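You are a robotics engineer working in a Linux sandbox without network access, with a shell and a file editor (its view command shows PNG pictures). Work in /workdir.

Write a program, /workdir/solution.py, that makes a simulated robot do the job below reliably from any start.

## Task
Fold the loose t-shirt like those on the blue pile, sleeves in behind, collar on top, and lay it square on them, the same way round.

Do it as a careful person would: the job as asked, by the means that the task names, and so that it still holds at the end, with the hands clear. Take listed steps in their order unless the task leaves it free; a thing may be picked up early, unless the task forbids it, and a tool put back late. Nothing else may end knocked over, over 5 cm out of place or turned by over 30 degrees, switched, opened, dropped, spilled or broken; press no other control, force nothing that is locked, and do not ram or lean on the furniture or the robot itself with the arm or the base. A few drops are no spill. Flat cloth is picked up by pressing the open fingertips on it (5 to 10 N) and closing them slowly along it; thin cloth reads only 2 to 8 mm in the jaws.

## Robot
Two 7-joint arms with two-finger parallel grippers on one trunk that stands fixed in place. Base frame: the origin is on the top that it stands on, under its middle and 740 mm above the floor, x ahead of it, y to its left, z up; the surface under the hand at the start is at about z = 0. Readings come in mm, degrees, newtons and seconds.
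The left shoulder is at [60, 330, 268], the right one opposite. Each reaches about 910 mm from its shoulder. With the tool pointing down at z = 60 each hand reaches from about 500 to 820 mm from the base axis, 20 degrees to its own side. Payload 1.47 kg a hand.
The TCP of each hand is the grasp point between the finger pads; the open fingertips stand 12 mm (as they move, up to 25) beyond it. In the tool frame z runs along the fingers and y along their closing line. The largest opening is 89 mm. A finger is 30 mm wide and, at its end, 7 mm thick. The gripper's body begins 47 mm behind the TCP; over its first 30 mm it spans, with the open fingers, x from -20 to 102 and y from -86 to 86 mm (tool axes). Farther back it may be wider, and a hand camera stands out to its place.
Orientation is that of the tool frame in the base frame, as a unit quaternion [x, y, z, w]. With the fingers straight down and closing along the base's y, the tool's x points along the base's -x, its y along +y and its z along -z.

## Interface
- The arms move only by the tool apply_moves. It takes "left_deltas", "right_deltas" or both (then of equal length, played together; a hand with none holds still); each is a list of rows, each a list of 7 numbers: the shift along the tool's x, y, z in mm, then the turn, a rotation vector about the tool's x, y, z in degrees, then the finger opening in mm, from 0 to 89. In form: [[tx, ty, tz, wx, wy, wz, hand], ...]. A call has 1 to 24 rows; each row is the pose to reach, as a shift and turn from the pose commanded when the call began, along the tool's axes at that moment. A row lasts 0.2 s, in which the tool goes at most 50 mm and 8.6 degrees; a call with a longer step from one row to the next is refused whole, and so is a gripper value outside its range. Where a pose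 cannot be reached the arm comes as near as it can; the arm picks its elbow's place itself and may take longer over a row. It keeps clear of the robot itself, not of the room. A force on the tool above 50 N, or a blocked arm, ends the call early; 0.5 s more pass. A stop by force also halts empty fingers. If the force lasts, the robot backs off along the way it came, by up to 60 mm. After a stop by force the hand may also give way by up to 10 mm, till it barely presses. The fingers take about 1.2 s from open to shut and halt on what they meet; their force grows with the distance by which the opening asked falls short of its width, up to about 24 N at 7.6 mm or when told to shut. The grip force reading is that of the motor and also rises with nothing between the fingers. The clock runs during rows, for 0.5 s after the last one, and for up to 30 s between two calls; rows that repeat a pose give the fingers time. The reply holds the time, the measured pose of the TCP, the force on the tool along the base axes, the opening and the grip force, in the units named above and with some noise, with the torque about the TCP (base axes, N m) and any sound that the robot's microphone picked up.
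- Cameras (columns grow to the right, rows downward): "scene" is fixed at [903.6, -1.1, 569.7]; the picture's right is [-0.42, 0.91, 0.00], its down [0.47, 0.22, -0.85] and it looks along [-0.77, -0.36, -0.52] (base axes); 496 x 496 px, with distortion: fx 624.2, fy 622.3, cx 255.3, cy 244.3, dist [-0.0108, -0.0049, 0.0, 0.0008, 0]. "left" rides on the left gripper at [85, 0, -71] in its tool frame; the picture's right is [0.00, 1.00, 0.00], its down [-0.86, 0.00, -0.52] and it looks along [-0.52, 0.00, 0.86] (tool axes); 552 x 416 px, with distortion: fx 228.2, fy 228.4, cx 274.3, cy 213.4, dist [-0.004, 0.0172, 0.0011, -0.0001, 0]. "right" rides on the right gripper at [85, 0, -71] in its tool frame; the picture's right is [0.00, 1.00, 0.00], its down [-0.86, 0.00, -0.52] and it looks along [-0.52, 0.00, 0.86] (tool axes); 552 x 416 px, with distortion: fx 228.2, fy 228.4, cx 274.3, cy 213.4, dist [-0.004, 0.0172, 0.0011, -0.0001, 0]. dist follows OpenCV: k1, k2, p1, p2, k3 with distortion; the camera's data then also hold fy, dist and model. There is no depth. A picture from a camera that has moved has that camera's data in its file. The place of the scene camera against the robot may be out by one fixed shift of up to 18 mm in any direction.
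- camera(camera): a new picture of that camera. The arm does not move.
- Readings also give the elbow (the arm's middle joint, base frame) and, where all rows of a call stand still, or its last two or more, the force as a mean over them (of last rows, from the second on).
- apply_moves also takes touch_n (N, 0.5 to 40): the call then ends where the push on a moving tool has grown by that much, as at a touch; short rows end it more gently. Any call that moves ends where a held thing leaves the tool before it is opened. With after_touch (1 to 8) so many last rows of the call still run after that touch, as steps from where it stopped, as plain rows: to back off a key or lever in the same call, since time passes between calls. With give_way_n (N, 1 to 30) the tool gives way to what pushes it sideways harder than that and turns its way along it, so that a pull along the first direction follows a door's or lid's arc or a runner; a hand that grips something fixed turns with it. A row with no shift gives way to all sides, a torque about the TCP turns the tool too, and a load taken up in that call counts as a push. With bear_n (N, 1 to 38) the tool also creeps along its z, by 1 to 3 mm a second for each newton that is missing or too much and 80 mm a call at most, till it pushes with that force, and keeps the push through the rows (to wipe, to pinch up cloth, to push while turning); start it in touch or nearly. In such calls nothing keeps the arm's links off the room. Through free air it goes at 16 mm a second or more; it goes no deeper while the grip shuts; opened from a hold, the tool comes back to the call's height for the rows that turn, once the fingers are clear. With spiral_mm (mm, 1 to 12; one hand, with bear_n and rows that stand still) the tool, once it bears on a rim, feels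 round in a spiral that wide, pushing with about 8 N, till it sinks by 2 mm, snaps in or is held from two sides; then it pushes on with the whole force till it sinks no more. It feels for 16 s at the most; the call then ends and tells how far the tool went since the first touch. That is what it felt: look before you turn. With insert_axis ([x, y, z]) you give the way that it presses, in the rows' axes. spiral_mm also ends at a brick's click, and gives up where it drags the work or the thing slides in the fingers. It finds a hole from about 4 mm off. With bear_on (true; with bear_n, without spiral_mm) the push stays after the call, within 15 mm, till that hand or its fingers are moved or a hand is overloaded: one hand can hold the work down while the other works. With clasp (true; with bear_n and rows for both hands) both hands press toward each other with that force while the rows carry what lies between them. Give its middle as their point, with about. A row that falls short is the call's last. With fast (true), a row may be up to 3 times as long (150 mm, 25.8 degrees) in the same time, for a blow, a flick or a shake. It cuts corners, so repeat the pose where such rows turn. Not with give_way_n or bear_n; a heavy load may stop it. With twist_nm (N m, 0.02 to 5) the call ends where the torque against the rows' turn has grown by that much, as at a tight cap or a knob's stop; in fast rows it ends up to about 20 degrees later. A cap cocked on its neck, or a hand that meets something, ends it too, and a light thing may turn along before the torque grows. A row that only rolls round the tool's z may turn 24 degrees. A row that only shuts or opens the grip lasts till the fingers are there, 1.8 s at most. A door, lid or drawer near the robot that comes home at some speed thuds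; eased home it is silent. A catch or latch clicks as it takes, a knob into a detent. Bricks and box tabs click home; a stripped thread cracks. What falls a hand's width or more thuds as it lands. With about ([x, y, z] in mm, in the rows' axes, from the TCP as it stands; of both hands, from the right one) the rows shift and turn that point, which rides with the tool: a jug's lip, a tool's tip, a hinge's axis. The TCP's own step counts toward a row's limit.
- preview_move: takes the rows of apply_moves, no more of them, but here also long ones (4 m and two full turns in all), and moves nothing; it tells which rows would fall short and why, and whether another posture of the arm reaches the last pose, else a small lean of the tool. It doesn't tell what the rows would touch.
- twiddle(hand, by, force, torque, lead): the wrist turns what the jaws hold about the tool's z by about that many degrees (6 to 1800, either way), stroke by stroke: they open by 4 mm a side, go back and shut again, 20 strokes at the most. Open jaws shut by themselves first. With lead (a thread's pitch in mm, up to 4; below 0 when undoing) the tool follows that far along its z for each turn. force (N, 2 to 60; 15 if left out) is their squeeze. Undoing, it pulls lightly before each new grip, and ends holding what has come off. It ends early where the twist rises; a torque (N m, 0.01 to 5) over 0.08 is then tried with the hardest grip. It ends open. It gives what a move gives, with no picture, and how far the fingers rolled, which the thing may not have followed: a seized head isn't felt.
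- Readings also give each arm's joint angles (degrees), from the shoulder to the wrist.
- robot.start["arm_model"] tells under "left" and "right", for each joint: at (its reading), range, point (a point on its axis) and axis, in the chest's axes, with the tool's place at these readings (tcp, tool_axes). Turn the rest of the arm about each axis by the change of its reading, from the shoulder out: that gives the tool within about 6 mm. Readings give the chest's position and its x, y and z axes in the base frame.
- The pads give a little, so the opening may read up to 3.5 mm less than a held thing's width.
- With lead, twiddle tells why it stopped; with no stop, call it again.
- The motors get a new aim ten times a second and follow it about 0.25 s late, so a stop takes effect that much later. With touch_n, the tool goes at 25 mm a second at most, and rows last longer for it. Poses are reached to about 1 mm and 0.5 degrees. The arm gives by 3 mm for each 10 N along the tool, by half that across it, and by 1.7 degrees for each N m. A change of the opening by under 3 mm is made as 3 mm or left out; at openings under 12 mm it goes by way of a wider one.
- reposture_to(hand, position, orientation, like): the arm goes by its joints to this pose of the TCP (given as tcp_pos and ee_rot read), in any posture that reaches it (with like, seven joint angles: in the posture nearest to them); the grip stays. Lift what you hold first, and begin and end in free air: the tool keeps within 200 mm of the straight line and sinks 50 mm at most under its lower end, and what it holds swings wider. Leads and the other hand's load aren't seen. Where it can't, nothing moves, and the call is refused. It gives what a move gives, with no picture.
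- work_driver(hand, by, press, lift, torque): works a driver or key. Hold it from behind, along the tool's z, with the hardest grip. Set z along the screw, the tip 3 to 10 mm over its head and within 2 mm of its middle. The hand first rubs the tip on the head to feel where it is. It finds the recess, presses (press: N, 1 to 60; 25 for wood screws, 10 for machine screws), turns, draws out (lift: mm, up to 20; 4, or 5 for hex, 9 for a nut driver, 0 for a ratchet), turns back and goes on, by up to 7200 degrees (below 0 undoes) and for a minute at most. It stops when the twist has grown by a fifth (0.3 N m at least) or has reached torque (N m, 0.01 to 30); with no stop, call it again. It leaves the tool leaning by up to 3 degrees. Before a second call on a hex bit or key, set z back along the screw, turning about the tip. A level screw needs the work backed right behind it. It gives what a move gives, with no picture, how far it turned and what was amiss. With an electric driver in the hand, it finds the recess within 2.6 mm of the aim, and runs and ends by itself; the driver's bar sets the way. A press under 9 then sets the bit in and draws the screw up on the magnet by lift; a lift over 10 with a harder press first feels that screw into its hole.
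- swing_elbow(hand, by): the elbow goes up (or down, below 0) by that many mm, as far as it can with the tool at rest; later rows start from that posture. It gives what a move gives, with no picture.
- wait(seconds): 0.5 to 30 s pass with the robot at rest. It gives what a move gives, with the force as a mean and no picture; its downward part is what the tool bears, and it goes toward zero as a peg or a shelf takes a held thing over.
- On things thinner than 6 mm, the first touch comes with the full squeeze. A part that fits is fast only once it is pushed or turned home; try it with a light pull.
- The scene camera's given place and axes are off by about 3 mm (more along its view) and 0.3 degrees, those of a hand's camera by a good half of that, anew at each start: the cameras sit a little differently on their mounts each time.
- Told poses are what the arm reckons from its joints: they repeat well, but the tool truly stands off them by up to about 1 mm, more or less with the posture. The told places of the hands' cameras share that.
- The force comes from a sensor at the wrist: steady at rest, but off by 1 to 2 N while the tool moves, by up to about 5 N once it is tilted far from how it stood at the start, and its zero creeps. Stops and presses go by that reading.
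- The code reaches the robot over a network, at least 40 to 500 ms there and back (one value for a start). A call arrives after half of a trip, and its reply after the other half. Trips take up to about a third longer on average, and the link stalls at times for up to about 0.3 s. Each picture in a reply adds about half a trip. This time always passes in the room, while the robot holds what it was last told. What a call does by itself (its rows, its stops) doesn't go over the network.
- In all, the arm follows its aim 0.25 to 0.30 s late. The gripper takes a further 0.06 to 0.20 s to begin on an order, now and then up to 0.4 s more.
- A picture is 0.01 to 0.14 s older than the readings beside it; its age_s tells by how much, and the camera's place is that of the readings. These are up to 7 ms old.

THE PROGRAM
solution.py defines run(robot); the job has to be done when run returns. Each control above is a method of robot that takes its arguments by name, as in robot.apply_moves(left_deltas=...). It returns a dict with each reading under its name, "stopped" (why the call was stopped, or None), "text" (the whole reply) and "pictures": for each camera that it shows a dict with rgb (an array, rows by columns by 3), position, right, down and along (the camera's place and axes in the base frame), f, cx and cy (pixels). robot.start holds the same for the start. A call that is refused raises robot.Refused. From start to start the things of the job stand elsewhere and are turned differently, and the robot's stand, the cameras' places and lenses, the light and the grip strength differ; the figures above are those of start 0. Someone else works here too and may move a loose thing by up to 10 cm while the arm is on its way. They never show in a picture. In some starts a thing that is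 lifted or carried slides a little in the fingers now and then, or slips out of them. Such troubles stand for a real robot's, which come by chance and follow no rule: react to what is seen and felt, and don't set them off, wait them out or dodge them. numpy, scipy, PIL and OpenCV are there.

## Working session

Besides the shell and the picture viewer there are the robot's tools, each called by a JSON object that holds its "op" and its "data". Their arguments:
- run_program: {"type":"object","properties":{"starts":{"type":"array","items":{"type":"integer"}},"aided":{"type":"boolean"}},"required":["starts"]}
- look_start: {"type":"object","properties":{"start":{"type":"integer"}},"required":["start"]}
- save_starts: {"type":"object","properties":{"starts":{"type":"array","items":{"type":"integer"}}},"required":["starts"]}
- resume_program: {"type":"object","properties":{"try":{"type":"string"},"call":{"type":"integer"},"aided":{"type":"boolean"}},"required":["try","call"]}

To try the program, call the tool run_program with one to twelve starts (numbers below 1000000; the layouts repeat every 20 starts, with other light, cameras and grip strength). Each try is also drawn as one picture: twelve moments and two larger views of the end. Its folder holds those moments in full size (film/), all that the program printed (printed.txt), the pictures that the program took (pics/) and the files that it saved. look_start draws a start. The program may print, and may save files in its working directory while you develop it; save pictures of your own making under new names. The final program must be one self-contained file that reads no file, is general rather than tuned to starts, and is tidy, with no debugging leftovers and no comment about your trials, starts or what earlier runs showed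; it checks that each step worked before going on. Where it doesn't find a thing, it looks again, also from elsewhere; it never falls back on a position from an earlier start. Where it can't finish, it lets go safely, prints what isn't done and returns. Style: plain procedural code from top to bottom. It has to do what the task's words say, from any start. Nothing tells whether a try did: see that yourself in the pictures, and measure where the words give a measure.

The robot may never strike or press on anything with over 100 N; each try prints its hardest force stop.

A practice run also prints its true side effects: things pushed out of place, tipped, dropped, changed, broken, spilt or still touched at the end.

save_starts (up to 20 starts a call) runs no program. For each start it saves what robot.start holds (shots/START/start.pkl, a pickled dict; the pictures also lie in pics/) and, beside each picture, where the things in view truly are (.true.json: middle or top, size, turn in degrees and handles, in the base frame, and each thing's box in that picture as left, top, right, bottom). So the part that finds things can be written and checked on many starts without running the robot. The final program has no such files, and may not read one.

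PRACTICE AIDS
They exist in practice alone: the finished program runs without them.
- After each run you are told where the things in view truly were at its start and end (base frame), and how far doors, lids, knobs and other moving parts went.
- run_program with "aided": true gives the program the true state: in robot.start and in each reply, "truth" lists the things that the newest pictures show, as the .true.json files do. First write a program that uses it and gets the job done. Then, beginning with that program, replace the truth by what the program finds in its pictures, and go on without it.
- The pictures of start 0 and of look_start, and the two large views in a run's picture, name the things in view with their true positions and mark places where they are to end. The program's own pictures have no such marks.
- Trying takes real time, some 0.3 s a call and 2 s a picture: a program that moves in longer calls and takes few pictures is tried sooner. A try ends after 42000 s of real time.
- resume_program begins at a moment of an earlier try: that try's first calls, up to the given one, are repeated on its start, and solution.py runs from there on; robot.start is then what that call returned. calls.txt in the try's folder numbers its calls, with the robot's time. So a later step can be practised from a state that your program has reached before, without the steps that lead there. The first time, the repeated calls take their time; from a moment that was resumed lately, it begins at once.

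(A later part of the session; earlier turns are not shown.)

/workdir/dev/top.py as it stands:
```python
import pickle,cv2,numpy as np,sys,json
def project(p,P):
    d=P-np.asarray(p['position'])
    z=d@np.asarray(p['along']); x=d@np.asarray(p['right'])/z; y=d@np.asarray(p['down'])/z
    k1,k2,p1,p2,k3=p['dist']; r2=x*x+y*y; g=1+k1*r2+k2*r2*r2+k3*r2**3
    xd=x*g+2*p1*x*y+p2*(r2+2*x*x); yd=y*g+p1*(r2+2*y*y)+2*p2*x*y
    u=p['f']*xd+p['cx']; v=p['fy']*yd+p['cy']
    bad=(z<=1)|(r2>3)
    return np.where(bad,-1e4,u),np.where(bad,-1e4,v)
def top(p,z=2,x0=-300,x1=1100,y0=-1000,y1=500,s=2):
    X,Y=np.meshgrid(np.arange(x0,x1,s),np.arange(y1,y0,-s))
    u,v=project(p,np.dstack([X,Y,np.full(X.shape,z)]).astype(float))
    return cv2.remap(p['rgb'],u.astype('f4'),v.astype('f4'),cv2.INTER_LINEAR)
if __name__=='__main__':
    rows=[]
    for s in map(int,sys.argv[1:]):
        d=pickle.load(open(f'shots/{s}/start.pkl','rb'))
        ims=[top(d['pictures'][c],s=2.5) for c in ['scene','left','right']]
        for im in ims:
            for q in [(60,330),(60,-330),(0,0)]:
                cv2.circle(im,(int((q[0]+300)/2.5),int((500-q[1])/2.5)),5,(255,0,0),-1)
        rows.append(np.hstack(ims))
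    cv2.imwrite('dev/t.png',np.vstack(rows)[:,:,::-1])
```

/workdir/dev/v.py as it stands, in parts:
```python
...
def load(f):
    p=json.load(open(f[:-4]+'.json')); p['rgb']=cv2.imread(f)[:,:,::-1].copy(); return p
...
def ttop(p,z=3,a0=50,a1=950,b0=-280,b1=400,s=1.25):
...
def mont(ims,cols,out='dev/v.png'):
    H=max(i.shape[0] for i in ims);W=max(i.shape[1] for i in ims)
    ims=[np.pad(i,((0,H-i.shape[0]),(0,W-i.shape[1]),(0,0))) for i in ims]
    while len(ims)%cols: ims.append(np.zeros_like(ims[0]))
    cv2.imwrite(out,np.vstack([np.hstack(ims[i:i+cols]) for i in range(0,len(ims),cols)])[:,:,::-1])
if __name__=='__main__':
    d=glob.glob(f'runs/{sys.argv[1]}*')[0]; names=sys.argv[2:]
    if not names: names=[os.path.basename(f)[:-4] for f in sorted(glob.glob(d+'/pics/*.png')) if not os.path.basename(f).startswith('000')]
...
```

{"op": "run_program", "data": {"starts": [4,0,2], "aided": true}}

```text
start 4: the program ran to its end; ended at 52 s after 29 calls; force stops 0; side effects: none; picture: runs/003_start4/film.png
truly, at the start (base frame, mm): blue t-shirt middle [484.0, -372.0, 2.0], its own corners (two of the hem, then the upper outer ends) [[477.0, -657.0, 2.0], [211.0, -456.0, 2.0], [352.0, -128.0, 3.0], [754.0, -433.0, 3.0]], the middle of its top edge [606.0, -210.0, 2.0], 100% lying open; folded blue t-shirt middle [204.0, -79.0, 31.0], turned 145.0 degrees; folded blue t-shirt middle [195.0, -89.0, 10.0], turned 143.0 degrees
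truly, at the end (base frame, mm): blue t-shirt middle [459.0, -356.0, 5.0], its own corners (two of the hem, then the upper outer ends) [[397.0, -597.0, 8.0], [214.0, -461.0, 2.0], [350.0, -132.0, 2.0], [532.0, -262.0, 22.0]], the middle of its top edge [604.0, -213.0, 2.0], 79% lying open; folded blue t-shirt middle [204.0, -79.0, 31.0], turned 145.0 degrees; folded blue t-shirt middle [195.0, -89.0, 10.0], turned 143.0 degrees
.0, -6.1, -24.2, 150.2, -77.4, 34.1, 6.9] stop=None pics=[]
view         t=30.3 right p=[446.7, -287.9, 431.5] F=[0.0, 0.4, -0.4] w=88.8 gf=0.0 q=[52.4, -33.8, -35.3, 111.5, -11.7, 81.7, -25.5] stop=None pics=[]
[{'name': 'blue t-shirt', 'centre': [461.0, -355.0, 5.0], 'corners': [[430.0, -618.0, 11.0], [668.0, -271.0, 10.0], [357.0, -129.0, 2.0], [214.0, -456.0, 2.0]], 'top_z': 27.0, 'own_corners': [[403.0, -601.0, 8.0], [214.0, -456.0, 2.0], [357.0, -129.0, 2.0], [532.0, -260.0, 22.0]], 'lies_open': 0.8, 'neck': [603.0, -212.0, 2.0]}] 160.68943643569946
travel       t=32.9 right p=[423.8, -397.1, 301.0] F=[0.0, -0.3, -0.4] w=30.0 gf=0.1 q=[40.4, -38.6, -43.4, 130.8, -19.1, 72.0, -41.0] stop=stopped in row 6 (right hand): the arm was blocked (forearm on something outside); the commanded pose is now the measured one pics=[]
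lower        t=36.4 right p=[383.0, -585.2, 34.5] F=[-0.1, -0.1, 0.3] w=30.0 gf=0.0 q=[74.3, -26.7, -115.5, 138.5, -41.9, 37.1, -60.9] stop=None pics=[]
touch        t=37.7 right p=[382.4, -585.7, 28.7] F=[-0.8, 0.2, 3.0] w=30.0 gf=0.1 q=[75.3, -27.5, -116.9, 138.5, -43.6, 36.5, -60.3] stop=stopped in row 4 (right hand): the force on the tool changed by as much as was asked; the commanded pose now lies on the row's line, as far along as the tool got pics=[]
pinch        t=45.3 right p=[373.9, -578.8, 28.2] F=[1.1, -1.4, 7.1] w=4.3 gf=4.9 q=[73.5, -25.6, -115.5, 141.0, -43.6, 35.1, -59.4] stop=None pics=[]
fold         t=47.4 right p=[373.3, -579.1, 29.6] F=[0.0, -0.5, 0.7] w=4.3 gf=5.3 q=[68.6, -31.3, -110.2, 140.1, -51.4, 40.0, -54.5] stop=stopped in row 1 (right hand): the arm was blocked (forearm on something outside); the commanded pose is now the measured one pics=[]
release      t=49.8 right p=[373.0, -578.1, 129.7] F=[-0.2, -0.4, -0.3] w=34.3 gf=0.1 q=[44.2, -29.6, -79.4, 138.2, -38.2, 54.2, -62.5] stop=None pics=[]
view         t=51.8 right p=[384.4, -535.6, 174.6] F=[0.0, -0.2, -0.1] w=88.8 gf=0.0 q=[35.4, -30.7, -63.3, 138.7, -31.7, 59.2, -59.5] stop=stopped in row 3 (right hand): the arm was blocked (forearm on something outside); the commanded pose is now the measured one pics=[]
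[{'name': 'blue t-shirt', 'centre': [459.0, -356.0, 5.0], 'corners': [[420.0, -614.0, 12.0], [669.0, -273.0, 11.0], [350.0, -132.0, 2.0], [214.0, -461.0, 2.0]], 'top_z': 26.0, 'own_corners': [[397.0, -597.0, 8.0], [214.0, -461.0, 2.0], [350.0, -132.0, 2.0], [532.0, -262.0, 22.0]], 'lies_open': 0.79, 'neck': [604.0, -213.0, 2.0]}] 282.78261065483093

start 0: the program ran to its end; ended at 52 s after 29 calls; force stops 0; side effects: none; picture: runs/003_start0/film.png
truly, at the start (base frame, mm): blue t-shirt middle [471.0, -385.0, 2.0], its own corners (two of the hem, then the upper outer ends) [[465.0, -670.0, 2.0], [198.0, -471.0, 2.0], [337.0, -142.0, 3.0], [741.0, -445.0, 3.0]], the middle of its top edge [592.0, -223.0, 2.0], 100% lying open; folded blue t-shirt middle [166.0, -94.0, 31.0], turned 136.0 degrees; folded blue t-shirt middle [152.0, -97.0, 10.0], turned 134.0 degrees
truly, at the end (base frame, mm): blue t-shirt middle [449.0, -369.0, 5.0], its own corners (two of the hem, then the upper outer ends) [[392.0, -601.0, 22.0], [201.0, -471.0, 2.0], [343.0, -143.0, 2.0], [540.0, -287.0, 26.0]], the middle of its top edge [597.0, -228.0, 2.0], 79% lying open; folded blue t-shirt middle [166.0, -94.0, 31.0], turned 136.0 degrees; folded blue t-shirt middle [152.0, -97.0, 10.0], turned 134.0 degrees
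s=[]
pinch        t=22.0 right p=[674.2, -439.6, 26.9] F=[0.1, -1.0, 7.0] w=5.2 gf=4.2 q=[-2.0, 43.9, -10.2, 88.6, 9.5, 47.7, -45.7] stop=None pics=[]
fold         t=25.5 right p=[514.3, -321.1, 38.5] F=[0.0, -0.3, 0.3] w=4.8 gf=2.9 q=[1.9, 16.3, -0.9, 131.4, 0.9, 32.9, -76.1] stop=None pics=[]
release      t=28.1 right p=[514.9, -321.8, 139.2] F=[0.1, -0.1, 0.0] w=34.8 gf=0.0 q=[1.7, 4.2, -0.7, 127.4, 0.4, 48.8, -75.7] stop=None pics=[]
view         t=30.1 right p=[445.8, -289.1, 429.4] F=[0.0, -0.3, -0.1] w=88.8 gf=0.1 q=[0.0, -25.2, -1.0, 112.2, 12.0, 81.3, -46.7] stop=None pics=[]
[{'name': 'blue t-shirt', 'centre': [452.0, -368.0, 5.0], 'corners': [[482.0, -627.0, 2.0], [649.0, -248.0, 2.0], [331.0, -147.0, 3.0], [203.0, -471.0, 2.0]], 'top_z': 32.0, 'own_corners': [[482.0, -627.0, 2.0], [203.0, -471.0, 2.0], [343.0, -143.0, 2.0], [541.0, -285.0, 26.0]], 'lies_open': 0.82, 'neck': [597.0, -227.0, 2.0]}] 146.6276433467865
travel       t=33.9 right p=[453.2, -619.0, 78.5] F=[-0.1, 0.0, 0.2] w=40.0 gf=0.0 q=[-12.7, 17.4, -24.0, 123.4, 10.2, 41.1, -115.7] stop=None pics=[]
lower        t=34.9 right p=[452.8, -617.1, 34.5] F=[0.2, -0.1, 0.6] w=40.0 gf=0.1 q=[-14.8, 22.8, -21.3, 124.5, 14.6, 34.9, -118.3] stop=None pics=[]
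touch        t=36.3 right p=[453.5, -617.1, 27.4] F=[0.2, -0.2, 1.4] w=40.0 gf=0.0 q=[-15.3, 23.8, -20.7, 124.4, 15.2, 33.9, -118.8] stop=stopped in row 4 (right hand): the force on the tool changed by as much as was asked; the commanded pose now lies on the row's line, as far along as the tool got pics=[]
pinch        t=44.2 right p=[438.1, -613.1, 27.0] F=[1.9, 0.0, 7.1] w=4.4 gf=3.6 q=[-15.3, 21.7, -21.0, 128.0, 14.3, 32.1, -119.7] stop=None pics=[]
fold         t=46.7 right p=[395.0, -598.4, 36.3] F=[0.2, -0.3, 1.8] w=4.4 gf=3.5 q=[-14.5, 14.2, -23.3, 137.0, 10.7, 30.8, -118.1] stop=None pics=[]
release      t=49.3 right p=[395.3, -597.8, 135.2] F=[0.2, -0.2, -0.1] w=34.4 gf=0.0 q=[-12.6, -0.1, -25.9, 133.4, -0.3, 47.0, -110.1] stop=None pics=[]
view         t=51.9 right p=[446.5, -289.1, 429.5] F=[0.1, 0.0, 0.1] w=88.8 gf=0.1 q=[-1.6, -25.1, 0.4, 112.1, 12.2, 81.4, -46.9] stop=None pics=[]
[{'name': 'blue t-shirt', 'centre': [449.0, -369.0, 5.0], 'corners': [[411.0, -618.0, 10.0], [659.0, -281.0, 6.0], [343.0, -143.0, 2.0], [201.0, -471.0, 2.0]], 'top_z': 30.0, 'own_corners': [[392.0, -601.0, 22.0], [201.0, -471.0, 2.0], [343.0, -143.0, 2.0], [540.0, -287.0, 26.0]], 'lies_open': 0.79, 'neck': [597.0, -228.0, 2.0]}] 265.4471797943115

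start 2: the program ran to its end; ended at 53 s after 29 calls; force stops 0; side effects: none; picture: runs/003_start2/film.png
truly, at the start (base frame, mm): blue t-shirt middle [501.0, -374.0, 2.0], its own corners (two of the hem, then the upper outer ends) [[481.0, -659.0, 2.0], [225.0, -447.0, 2.0], [379.0, -125.0, 3.0], [768.0, -447.0, 3.0]], the middle of its top edge [630.0, -218.0, 2.0], 100% lying open; folded blue t-shirt middle [199.0, -75.0, 31.0], turned 157.0 degrees; folded blue t-shirt middle [188.0, -82.0, 10.0], turned 154.0 degrees
truly, at the end (base frame, mm): blue t-shirt middle [472.0, -356.0, 5.0], its own corners (two of the hem, then the upper outer ends) [[407.0, -600.0, 6.0], [224.0, -451.0, 2.0], [376.0, -126.0, 2.0], [544.0, -269.0, 17.0]], the middle of its top edge [620.0, -216.0, 2.0], 79% lying open; folded blue t-shirt middle [199.0, -75.0, 31.0], turned 157.0 degrees; folded blue t-shirt middle [188.0, -82.0, 10.0], turned 154.0 degrees
.5 right p=[710.9, -455.6, 26.7] F=[-0.2, -1.0, 6.7] w=2.7 gf=17.6 q=[-8.8, 51.9, -3.2, 73.3, 3.2, 55.0, -39.8] stop=None pics=[]
fold         t=21.4 right p=[519.4, -297.4, 31.0] F=[0.1, -0.1, 0.1] w=1.9 gf=16.2 q=[29.9, 17.0, -19.4, 138.9, -94.0, 24.8, 27.4] stop=None pics=[]
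release      t=25.4 right p=[489.8, -273.1, 115.4] F=[0.0, -0.1, -0.1] w=35.1 gf=0.1 q=[33.1, -2.7, -16.0, 147.1, -74.7, 34.4, 7.5] stop=None pics=[]
view         t=28.1 right p=[445.4, -290.2, 430.1] F=[-0.1, 0.3, -0.2] w=88.3 gf=0.2 q=[44.3, -31.8, -31.1, 112.5, -7.1, 80.4, -29.6] stop=None pics=[]
[{'name': 'blue t-shirt', 'centre': [474.0, -356.0, 5.0], 'corners': [[437.0, -619.0, 7.0], [675.0, -259.0, 3.0], [376.0, -126.0, 2.0], [224.0, -449.0, 2.0]], 'top_z': 38.0, 'own_corners': [[420.0, -607.0, 6.0], [224.0, -449.0, 2.0], [376.0, -126.0, 2.0], [543.0, -268.0, 17.0]], 'lies_open': 0.79, 'neck': [619.0, -216.0, 2.0]}] 103.0194571018219
travel       t=31.6 right p=[402.1, -594.6, 78.7] F=[-0.1, 0.0, -0.2] w=22.4 gf=0.2 q=[72.4, -21.7, -109.9, 134.2, -31.3, 42.6, -66.3] stop=None pics=[]
lower        t=33.5 right p=[403.4, -593.9, 36.1] F=[-0.1, 0.3, 0.1] w=21.9 gf=0.0 q=[80.9, -27.6, -120.2, 134.3, -40.1, 38.1, -59.9] stop=None pics=[]
touch        t=35.0 right p=[403.7, -593.7, 30.2] F=[-0.3, 0.0, 2.8] w=21.9 gf=0.0 q=[81.8, -28.6, -121.4, 134.3, -41.8, 37.4, -59.2] stop=stopped in row 4 (right hand): the force on the tool changed by as much as was asked; the commanded pose now lies on the row's line, as far along as the tool got pics=[]
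pinch        t=42.5 right p=[397.7, -589.1, 28.6] F=[-0.1, -0.8, 7.3] w=0.0 gf=0.1 q=[80.9, -27.7, -120.9, 135.8, -42.1, 36.7, -58.7] stop=None pics=[]
fold         t=45.6 right p=[380.6, -576.2, 30.2] F=[0.2, -0.1, 0.2] w=0.0 gf=0.1 q=[74.4, -18.1, -119.5, 149.4, -158.5, 19.5, 53.2] stop=None pics=[]
release      t=49.1 right p=[351.0, -552.3, 115.9] F=[0.1, 0.4, -0.1] w=34.8 gf=0.0 q=[-7.9, -18.1, -42.2, 157.8, -137.0, 4.5, 31.5] stop=None pics=[]
view         t=52.3 right p=[443.9, -290.7, 431.2] F=[0.0, 0.5, -0.4] w=88.8 gf=0.1 q=[-118.8, -21.9, 89.0, 78.6, -141.8, -94.9, 111.8] stop=None pics=[]
[{'name': 'blue t-shirt', 'centre': [472.0, -356.0, 5.0], 'corners': [[426.0, -614.0, 4.0], [676.0, -260.0, 3.0], [376.0, -126.0, 2.0], [224.0, -451.0, 2.0]], 'top_z': 38.0, 'own_corners': [[407.0, -600.0, 6.0], [224.0, -451.0, 2.0], [376.0, -126.0, 2.0], [544.0, -269.0, 17.0]], 'lies_open': 0.79, 'neck': [620.0, -216.0, 2.0]}] 198.07629871368408
```

```bash
cd /workdir; sed -i "s/d=glob.glob(f'runs\/{sys.argv\[1\]}\*')\[0\]/d=sorted(glob.glob(f'runs\/{sys.argv[1]}*'))[0]/" dev/v.py; ls runs/003_start4/pics/*.png | xargs -n1 basename | tr '\n' ' '; cut -c1-260 runs/003_start4/printed.txt | head -14; python3 dev/v.py 003_start4; cp dev/v.png dev/v1.png; python3 dev/v.py 003_start0; cp dev/v.png dev/v2.png;  python3 dev/v.py 003_start2
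```

```text
000_left.png 000_right.png 000_scene.png 004_right.png 009_right.png 012_right.png 014_right.png 015_scene.png 018_right.png 019_scene.png 024_right.png 027_right.png 029_right.png 030_scene.png 033_right.png 034_scene.png view         t=5.4 right p=[424.1, -345.1, 409.0] F=[-0.4, 0.0, 0.0] w=88.8 gf=0.2 q=[-9.2, -27.0, -0.1, 115.5, 10.7, 83.9, -4.1] stop=None pics=[]
view         t=7.5 right p=[446.4, -290.3, 429.8] F=[-0.3, -0.2, -0.3] w=88.8 gf=0.1 q=[3.1, -25.4, -3.2, 112.4, 10.4, 80.7, -45.2] stop=None pics=[]
travel       t=11.0 right p=[696.9, -444.7, 79.3] F=[-0.3, -0.4, 0.0] w=30.0 gf=0.0 q=[-4.2, 44.2, -8.6, 78.2, 7.2, 58.4, -44.3] stop=None pics=[]
lower        t=12.9 right p=[696.9, -445.7, 32.1] F=[-0.1, 0.0, 0.0] w=30.0 gf=0.1 q=[-4.5, 48.2, -8.0, 79.4, 7.5, 53.0, -44.5] stop=None pics=[]
touch        t=14.1 right p=[697.6, -445.7, 28.3] F=[0.2, -0.5, 1.2] w=30.0 gf=0.2 q=[-4.6, 48.6, -7.9, 79.4, 7.5, 52.4, -44.3] stop=stopped in row 3 (right hand): the force on the tool changed by as much as was asked; the commanded pose now lies on the row's 
pinch        t=21.7 right p=[692.4, -435.8, 27.6] F=[-0.6, -1.3, 7.0] w=4.1 gf=9.2 q=[-3.6, 47.2, -7.9, 82.1, 7.4, 50.9, -43.4] stop=None pics=[]
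fold         t=25.2 right p=[507.8, -296.5, 31.1] F=[0.1, -0.2, 0.5] w=4.1 gf=8.4 q=[37.4, 16.2, -27.3, 141.0, -97.9, 22.0, 29.7] stop=None pics=[]
release      t=27.7 right p=[476.1, -273.4, 115.7] F=[-0.2, -0.4, -0.6] w=34.8 gf=0.1 q=[41.0, -6.1, -24.2, 150.2, -77.4, 34.1, 6.9] stop=None pics=[]
view         t=30.3 right p=[446.7, -287.9, 431.5] F=[0.0, 0.4, -0.4] w=88.8 gf=0.0 q=[52.4, -33.8, -35.3, 111.5, -11.7, 81.7, -25.5] stop=None pics=[]
[{'name': 'blue t-shirt', 'centre': [461.0, -355.0, 5.0], 'corners': [[430.0, -618.0, 11.0], [668.0, -271.0, 10.0], [357.0, -129.0, 2.0], [214.0, -456.0, 2.0]], 'top_z': 27.0, 'own_corners': [[403.0, -601.0, 8.0], [214.0, -456.0, 2.0], [357.0, -129.0, 2.0], [5
travel       t=32.9 right p=[423.8, -397.1, 301.0] F=[0.0, -0.3, -0.4] w=30.0 gf=0.1 q=[40.4, -38.6, -43.4, 130.8, -19.1, 72.0, -41.0] stop=stopped in row 6 (right hand): the arm was blocked (forearm on something outside); the commanded pose is now the measure
lower        t=36.4 right p=[383.0, -585.2, 34.5] F=[-0.1, -0.1, 0.3] w=30.0 gf=0.0 q=[74.3, -26.7, -115.5, 138.5, -41.9, 37.1, -60.9] stop=None pics=[]
touch        t=37.7 right p=[382.4, -585.7, 28.7] F=[-0.8, 0.2, 3.0] w=30.0 gf=0.1 q=[75.3, -27.5, -116.9, 138.5, -43.6, 36.5, -60.3] stop=stopped in row 4 (right hand): the force on the tool changed by as much as was asked; the commanded pose now lies on the 
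pinch        t=45.3 right p=[373.9, -578.8, 28.2] F=[1.1, -1.4, 7.1] w=4.3 gf=4.9 q=[73.5, -25.6, -115.5, 141.0, -43.6, 35.1, -59.4] stop=None pics=[]
```

View /workdir/dev/v1.png

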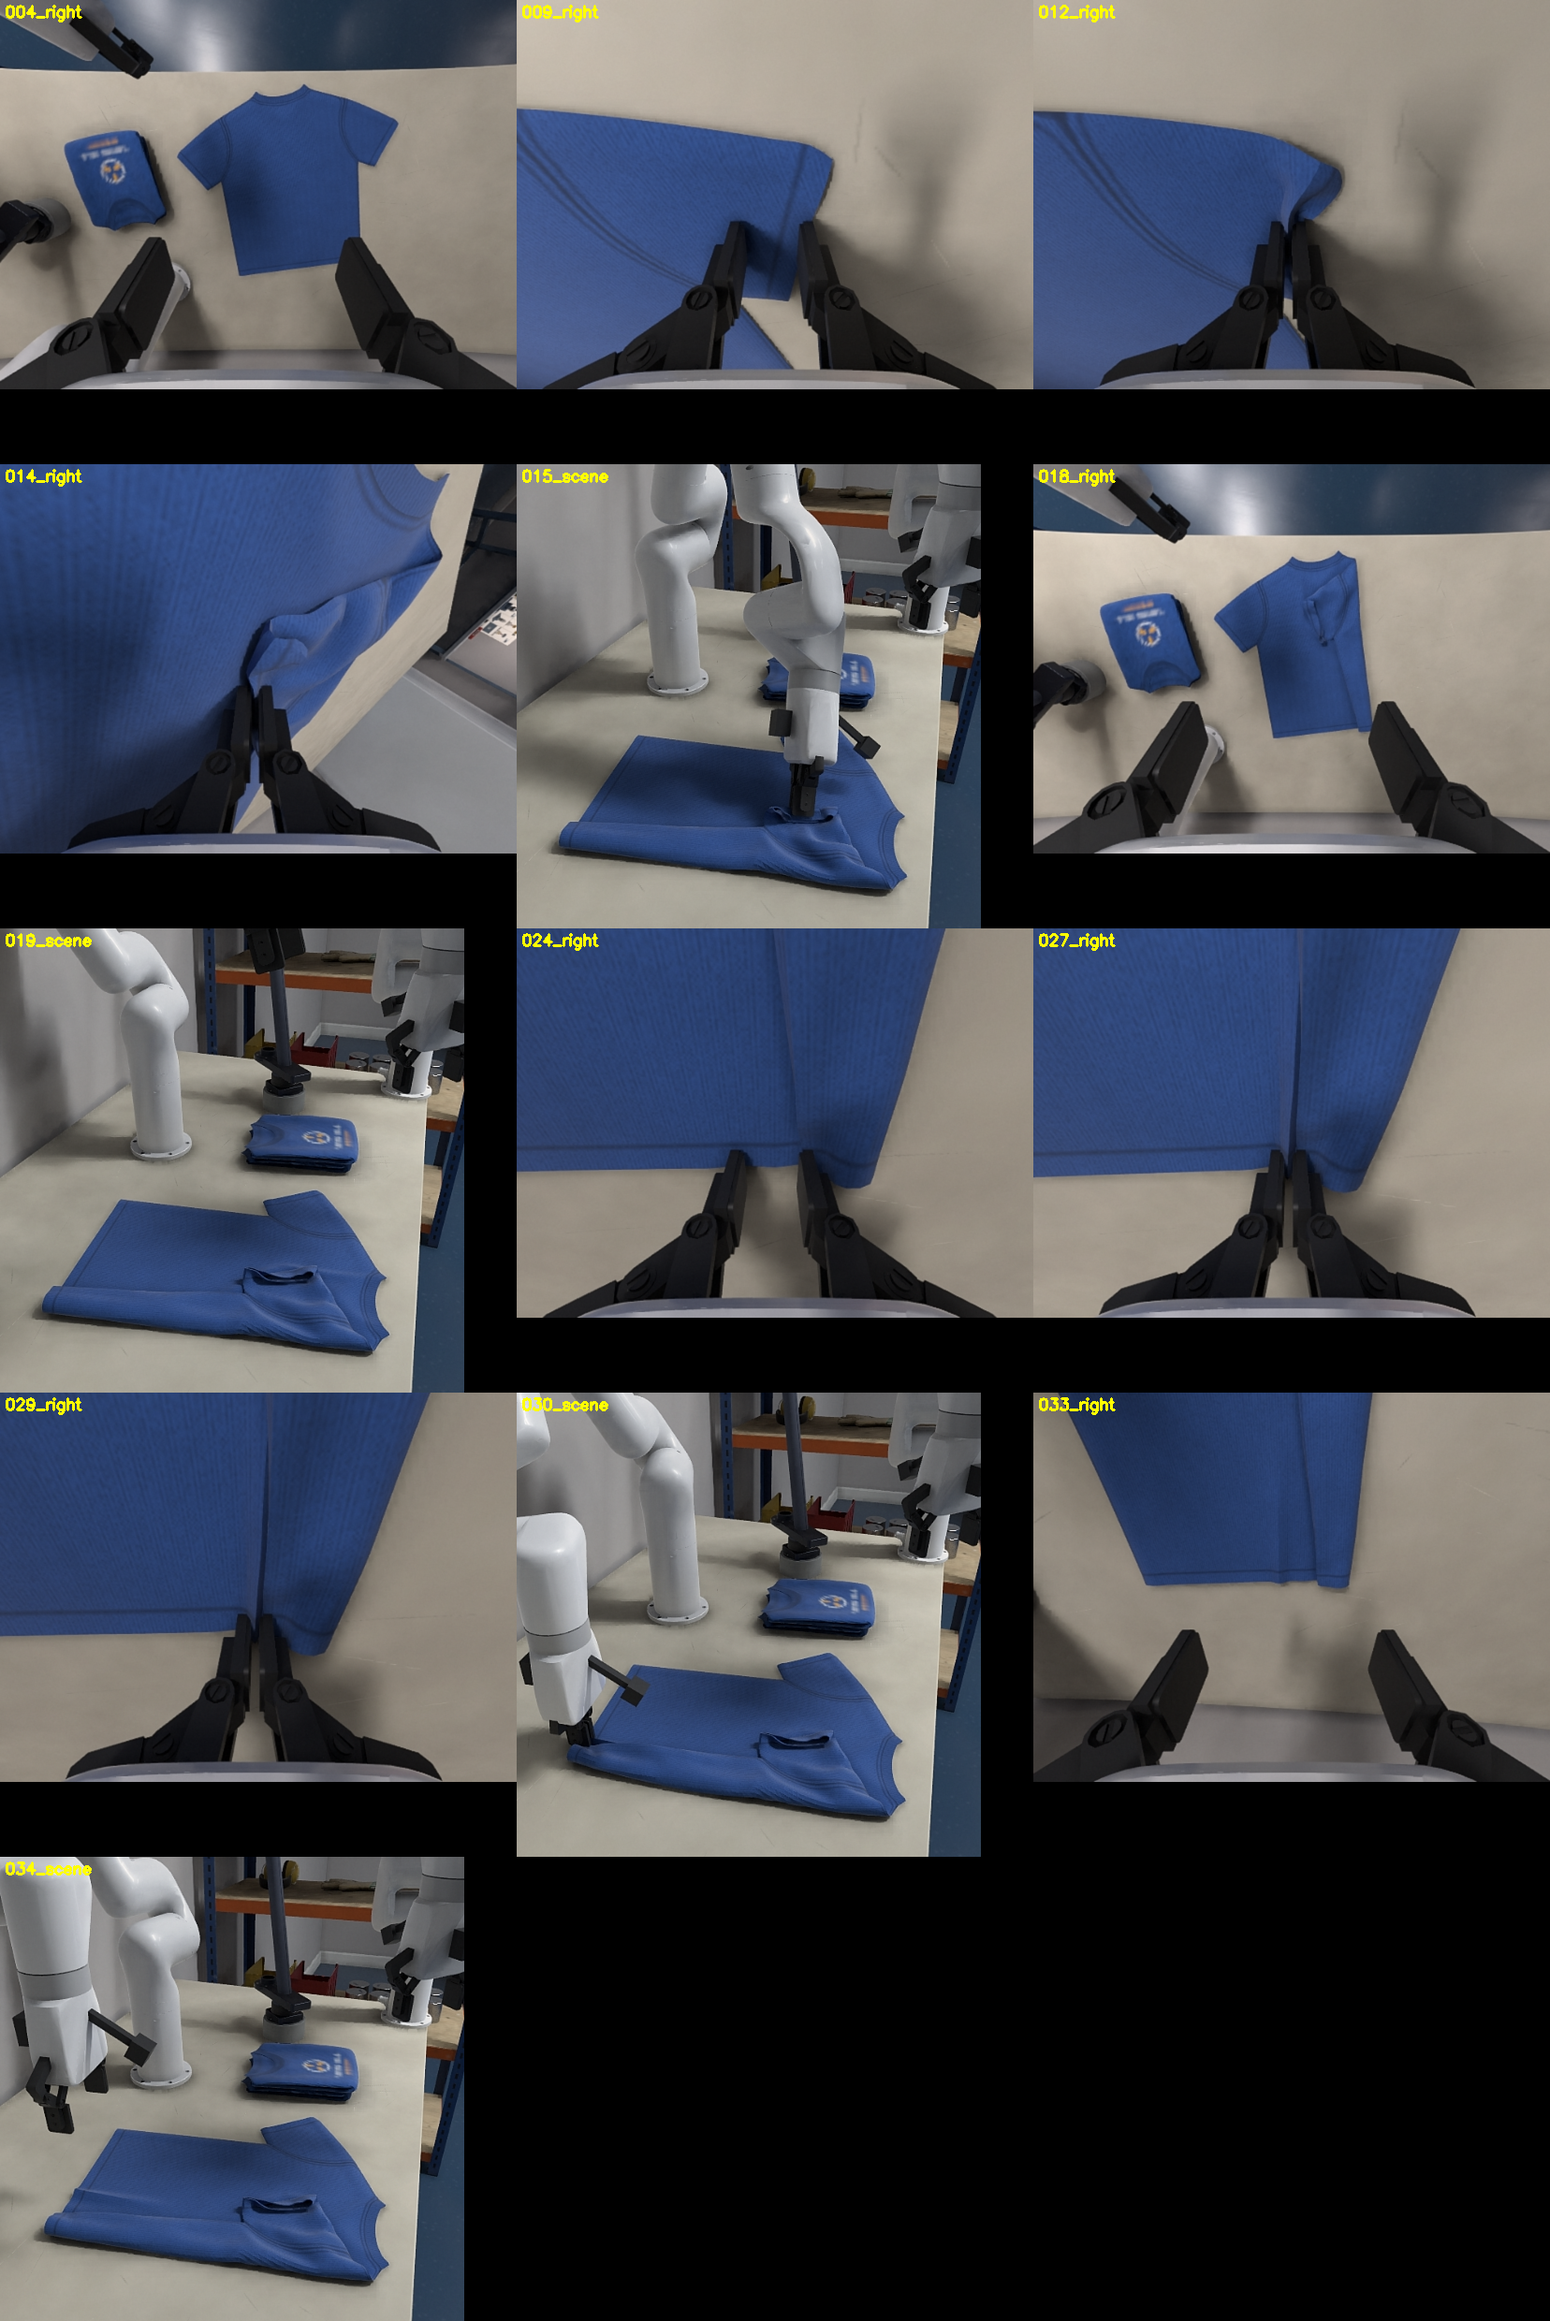

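View /workdir/runs/003_start4/film.png

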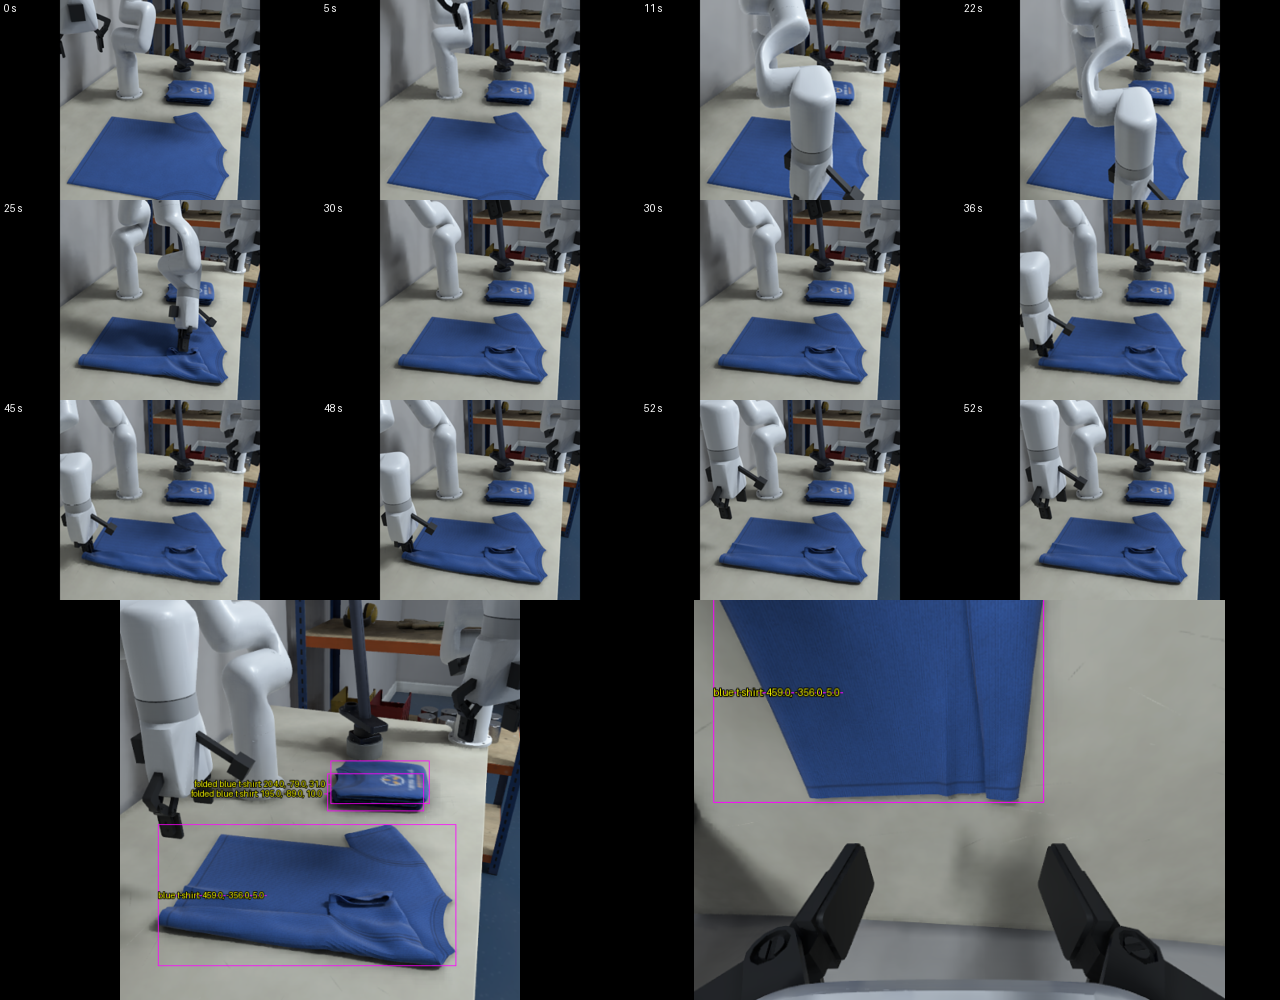

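```bash
cd /workdir; cat > dev/w.py <<'E'
"""w.py run:name ... [cols=N] [s=scale]; name prefix t = top view, z = zoomed top view of the shirt area"""
import sys,glob,os,cv2,numpy as np
sys.path.insert(0,os.path.dirname(__file__))
from v import *
ims=[];cols=3;sc=1;d=None
for a in sys.argv[1:]:
    if a.startswith('cols='): cols=int(a[5:]);continue
    if a.startswith('s='): sc=float(a[2:]);continue
    if ':' in a:
        r,a=a.split(':'); r=r.split('_'); d=sorted(glob.glob(f'runs/{r[0]}*'+(f'start{r[1]}' if len(r)>1 else '')))[0]
    m=a[0] if a[0] in 'tzpf' else ''
    n=a[len(m):]
    if m=='f':
        f=sorted(glob.glob(f'{d}/film/{n}*.png'))[0]; im=cv2.imread(f)[:,:,::-1].copy()
    else:
        f=sorted(glob.glob(f'{d}/pics/{n}*.png'))[0]; p=load(f)
        im={'t':lambda:ttop(p,s=1.7),'z':lambda:ttop(p,a0=320,a1=900,b0=-240,b1=340,s=1.15),'p':lambda:ttop(p,z=55,a0=0,a1=400,b0=-110,b1=290,s=0.8),'':lambda:p['rgb']}[m]()
    if sc!=1: im=cv2.resize(im,None,fx=sc,fy=sc,interpolation=cv2.INTER_AREA)
    im=np.ascontiguousarray((255*(im/255.)**0.8).astype('u1'))
    cv2.putText(im,os.path.basename(d)+' '+os.path.basename(f)[:-4],(5,14),0,0.45,(255,0,0),1); ims.append(im)
mont(ims,min(cols,len(ims)))
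E
ls runs/003_start0/pics/*.png runs/003_start2/pics/*.png | xargs -n1 basename | tr '\n' ' '; python3 dev/w.py 003_4:z018 003_0:z018 003_2:z018 003_4:019 003_0:z033 003_2:019
```

```text
000_left.png 000_right.png 000_scene.png 004_right.png 009_right.png 012_right.png 014_right.png 015_scene.png 018_right.png 019_scene.png 024_right.png 027_right.png 029_right.png 030_scene.png 033_right.png 034_scene.png 000_left.png 000_right.png 000_scene.png 004_right.png 009_right.png 012_right.png 014_right.png 015_scene.png 019_right.png 020_scene.png 025_right.png 028_right.png 030_right.png 031_scene.png 035_right.png 036_scene.png Traceback (most recent call last):
  File "/workdir/dev/w.py", line 16, in <module>
    f=sorted(glob.glob(f'{d}/pics/{n}*.png'))[0]; p=load(f)
      ~~~~~~~~~~~~~~~~~~~~~~~~~~~~~~~~~~~~~~~^^^
IndexError: list index out of range
```

View /workdir/dev/v.png

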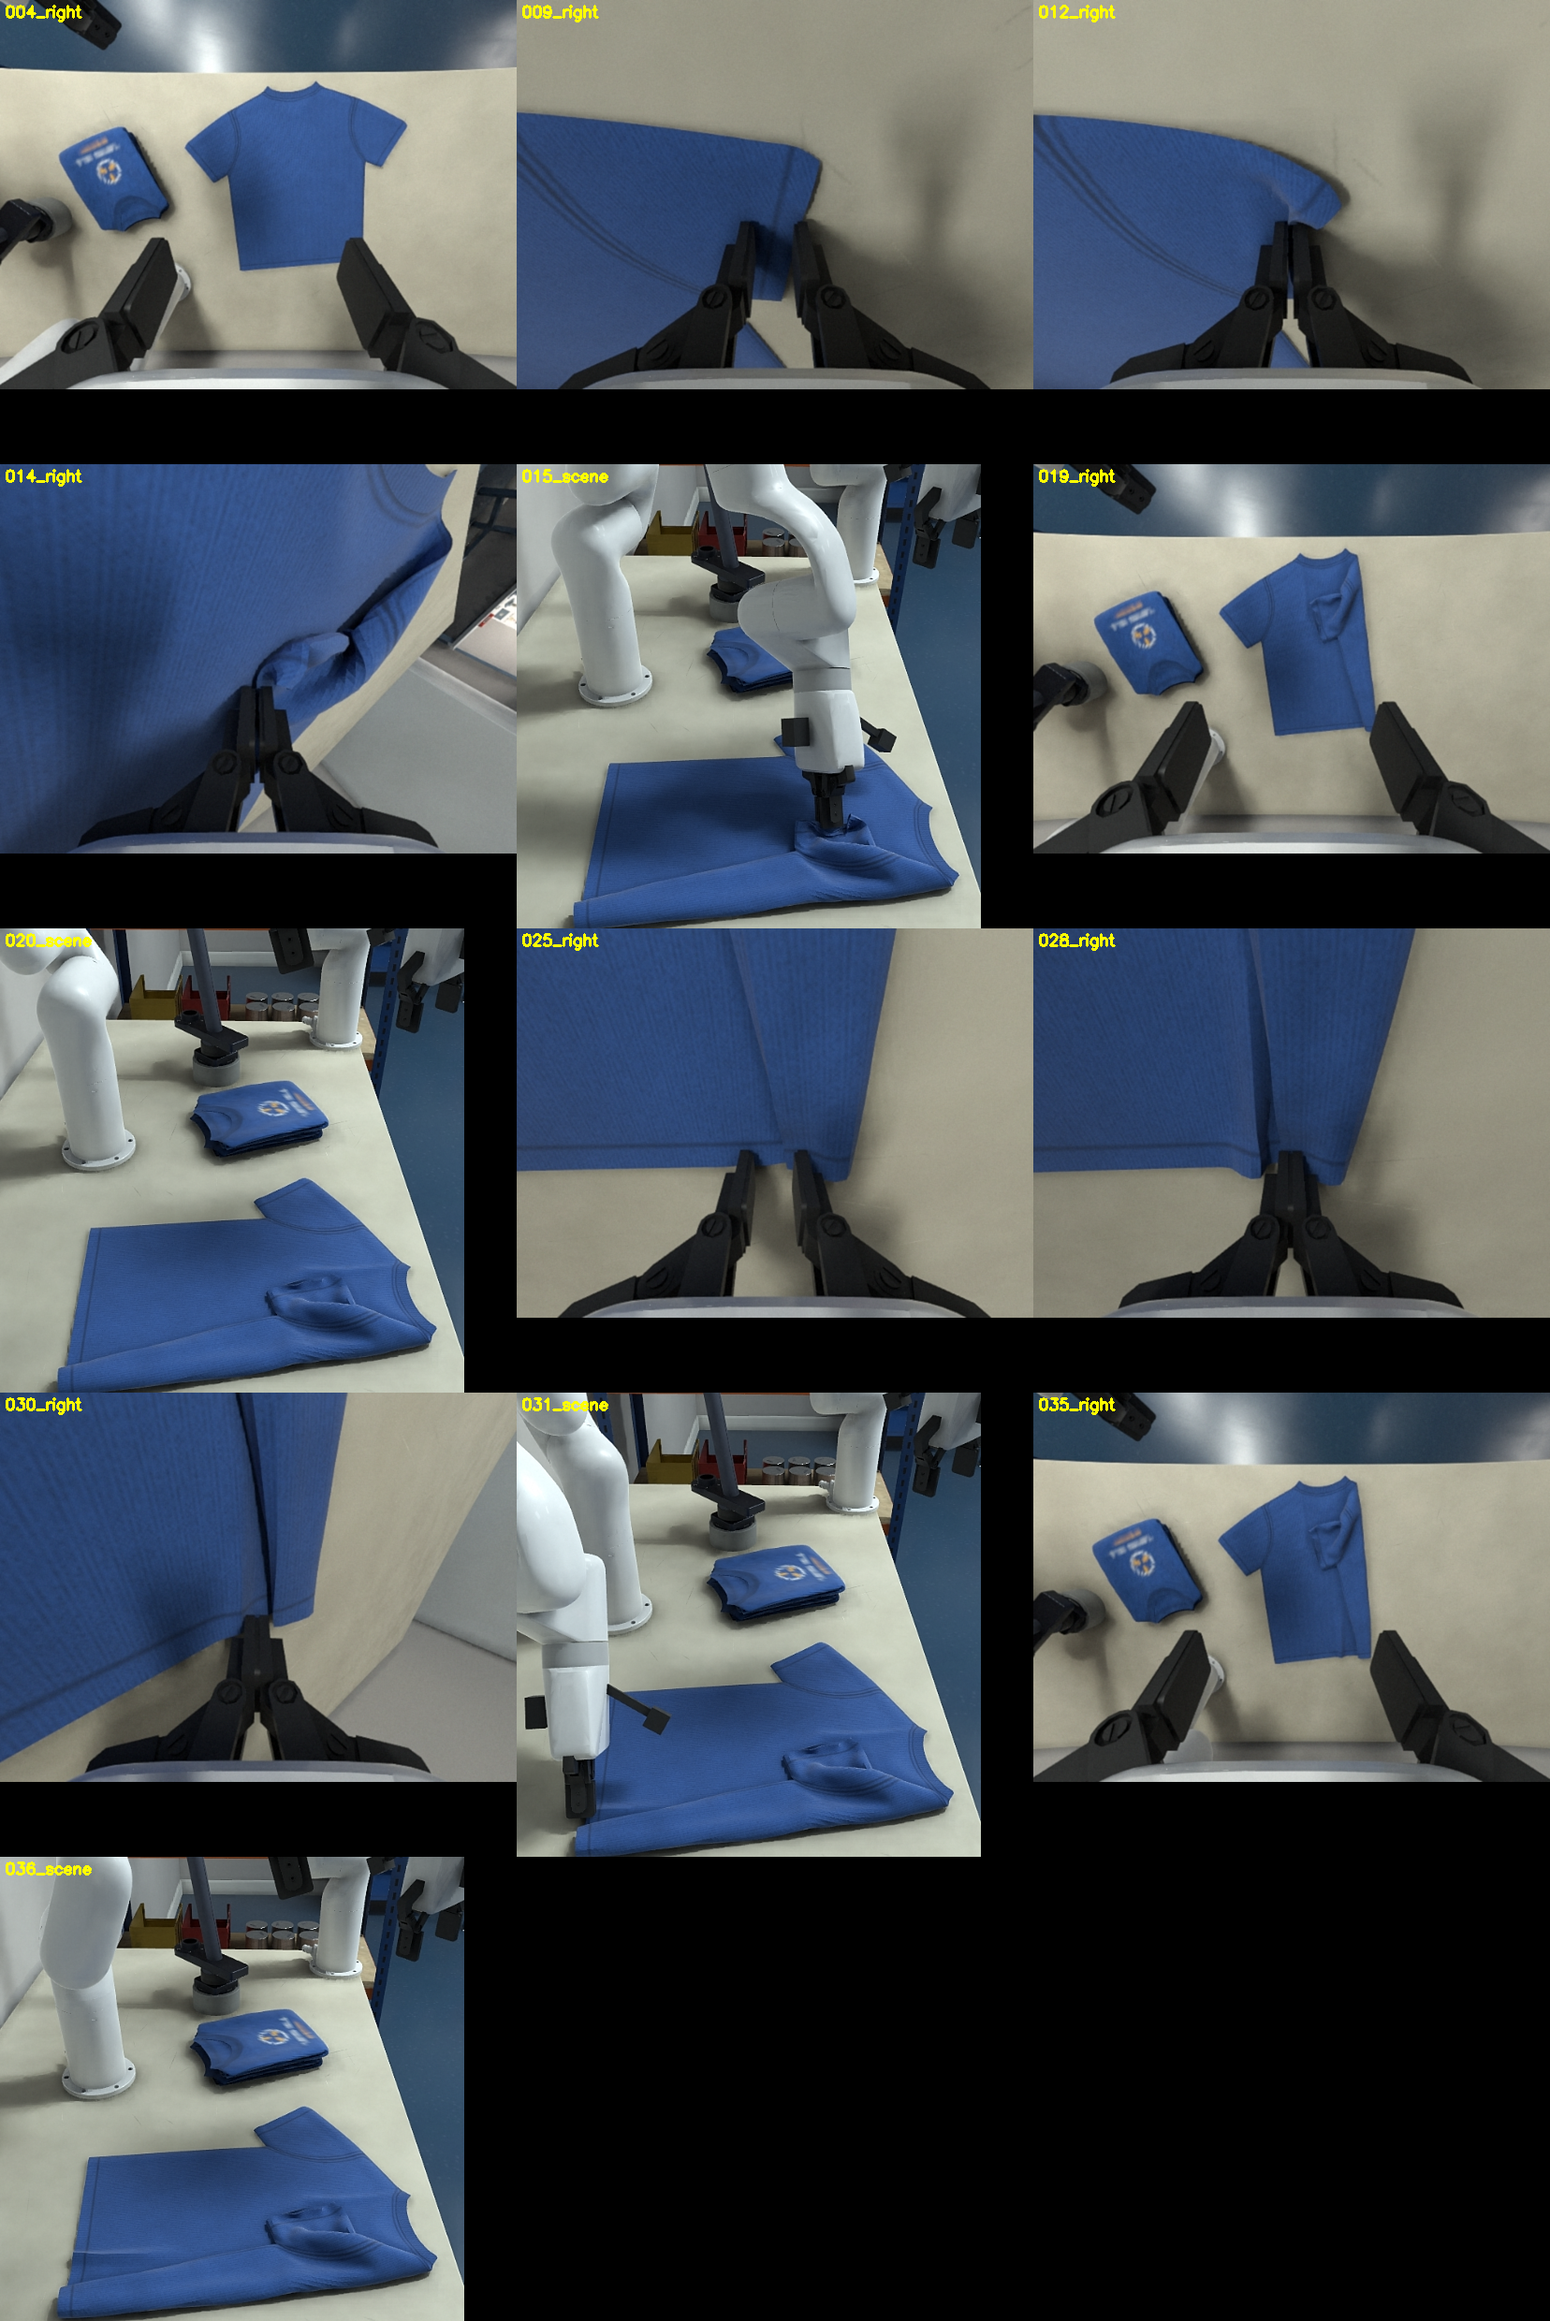

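```bash
cd /workdir; python3 dev/w.py 003_4:z018 003_0:z018 003_2:z019 003_4:z004 003_0:z033 003_0:034
```

```text
(no output)
```

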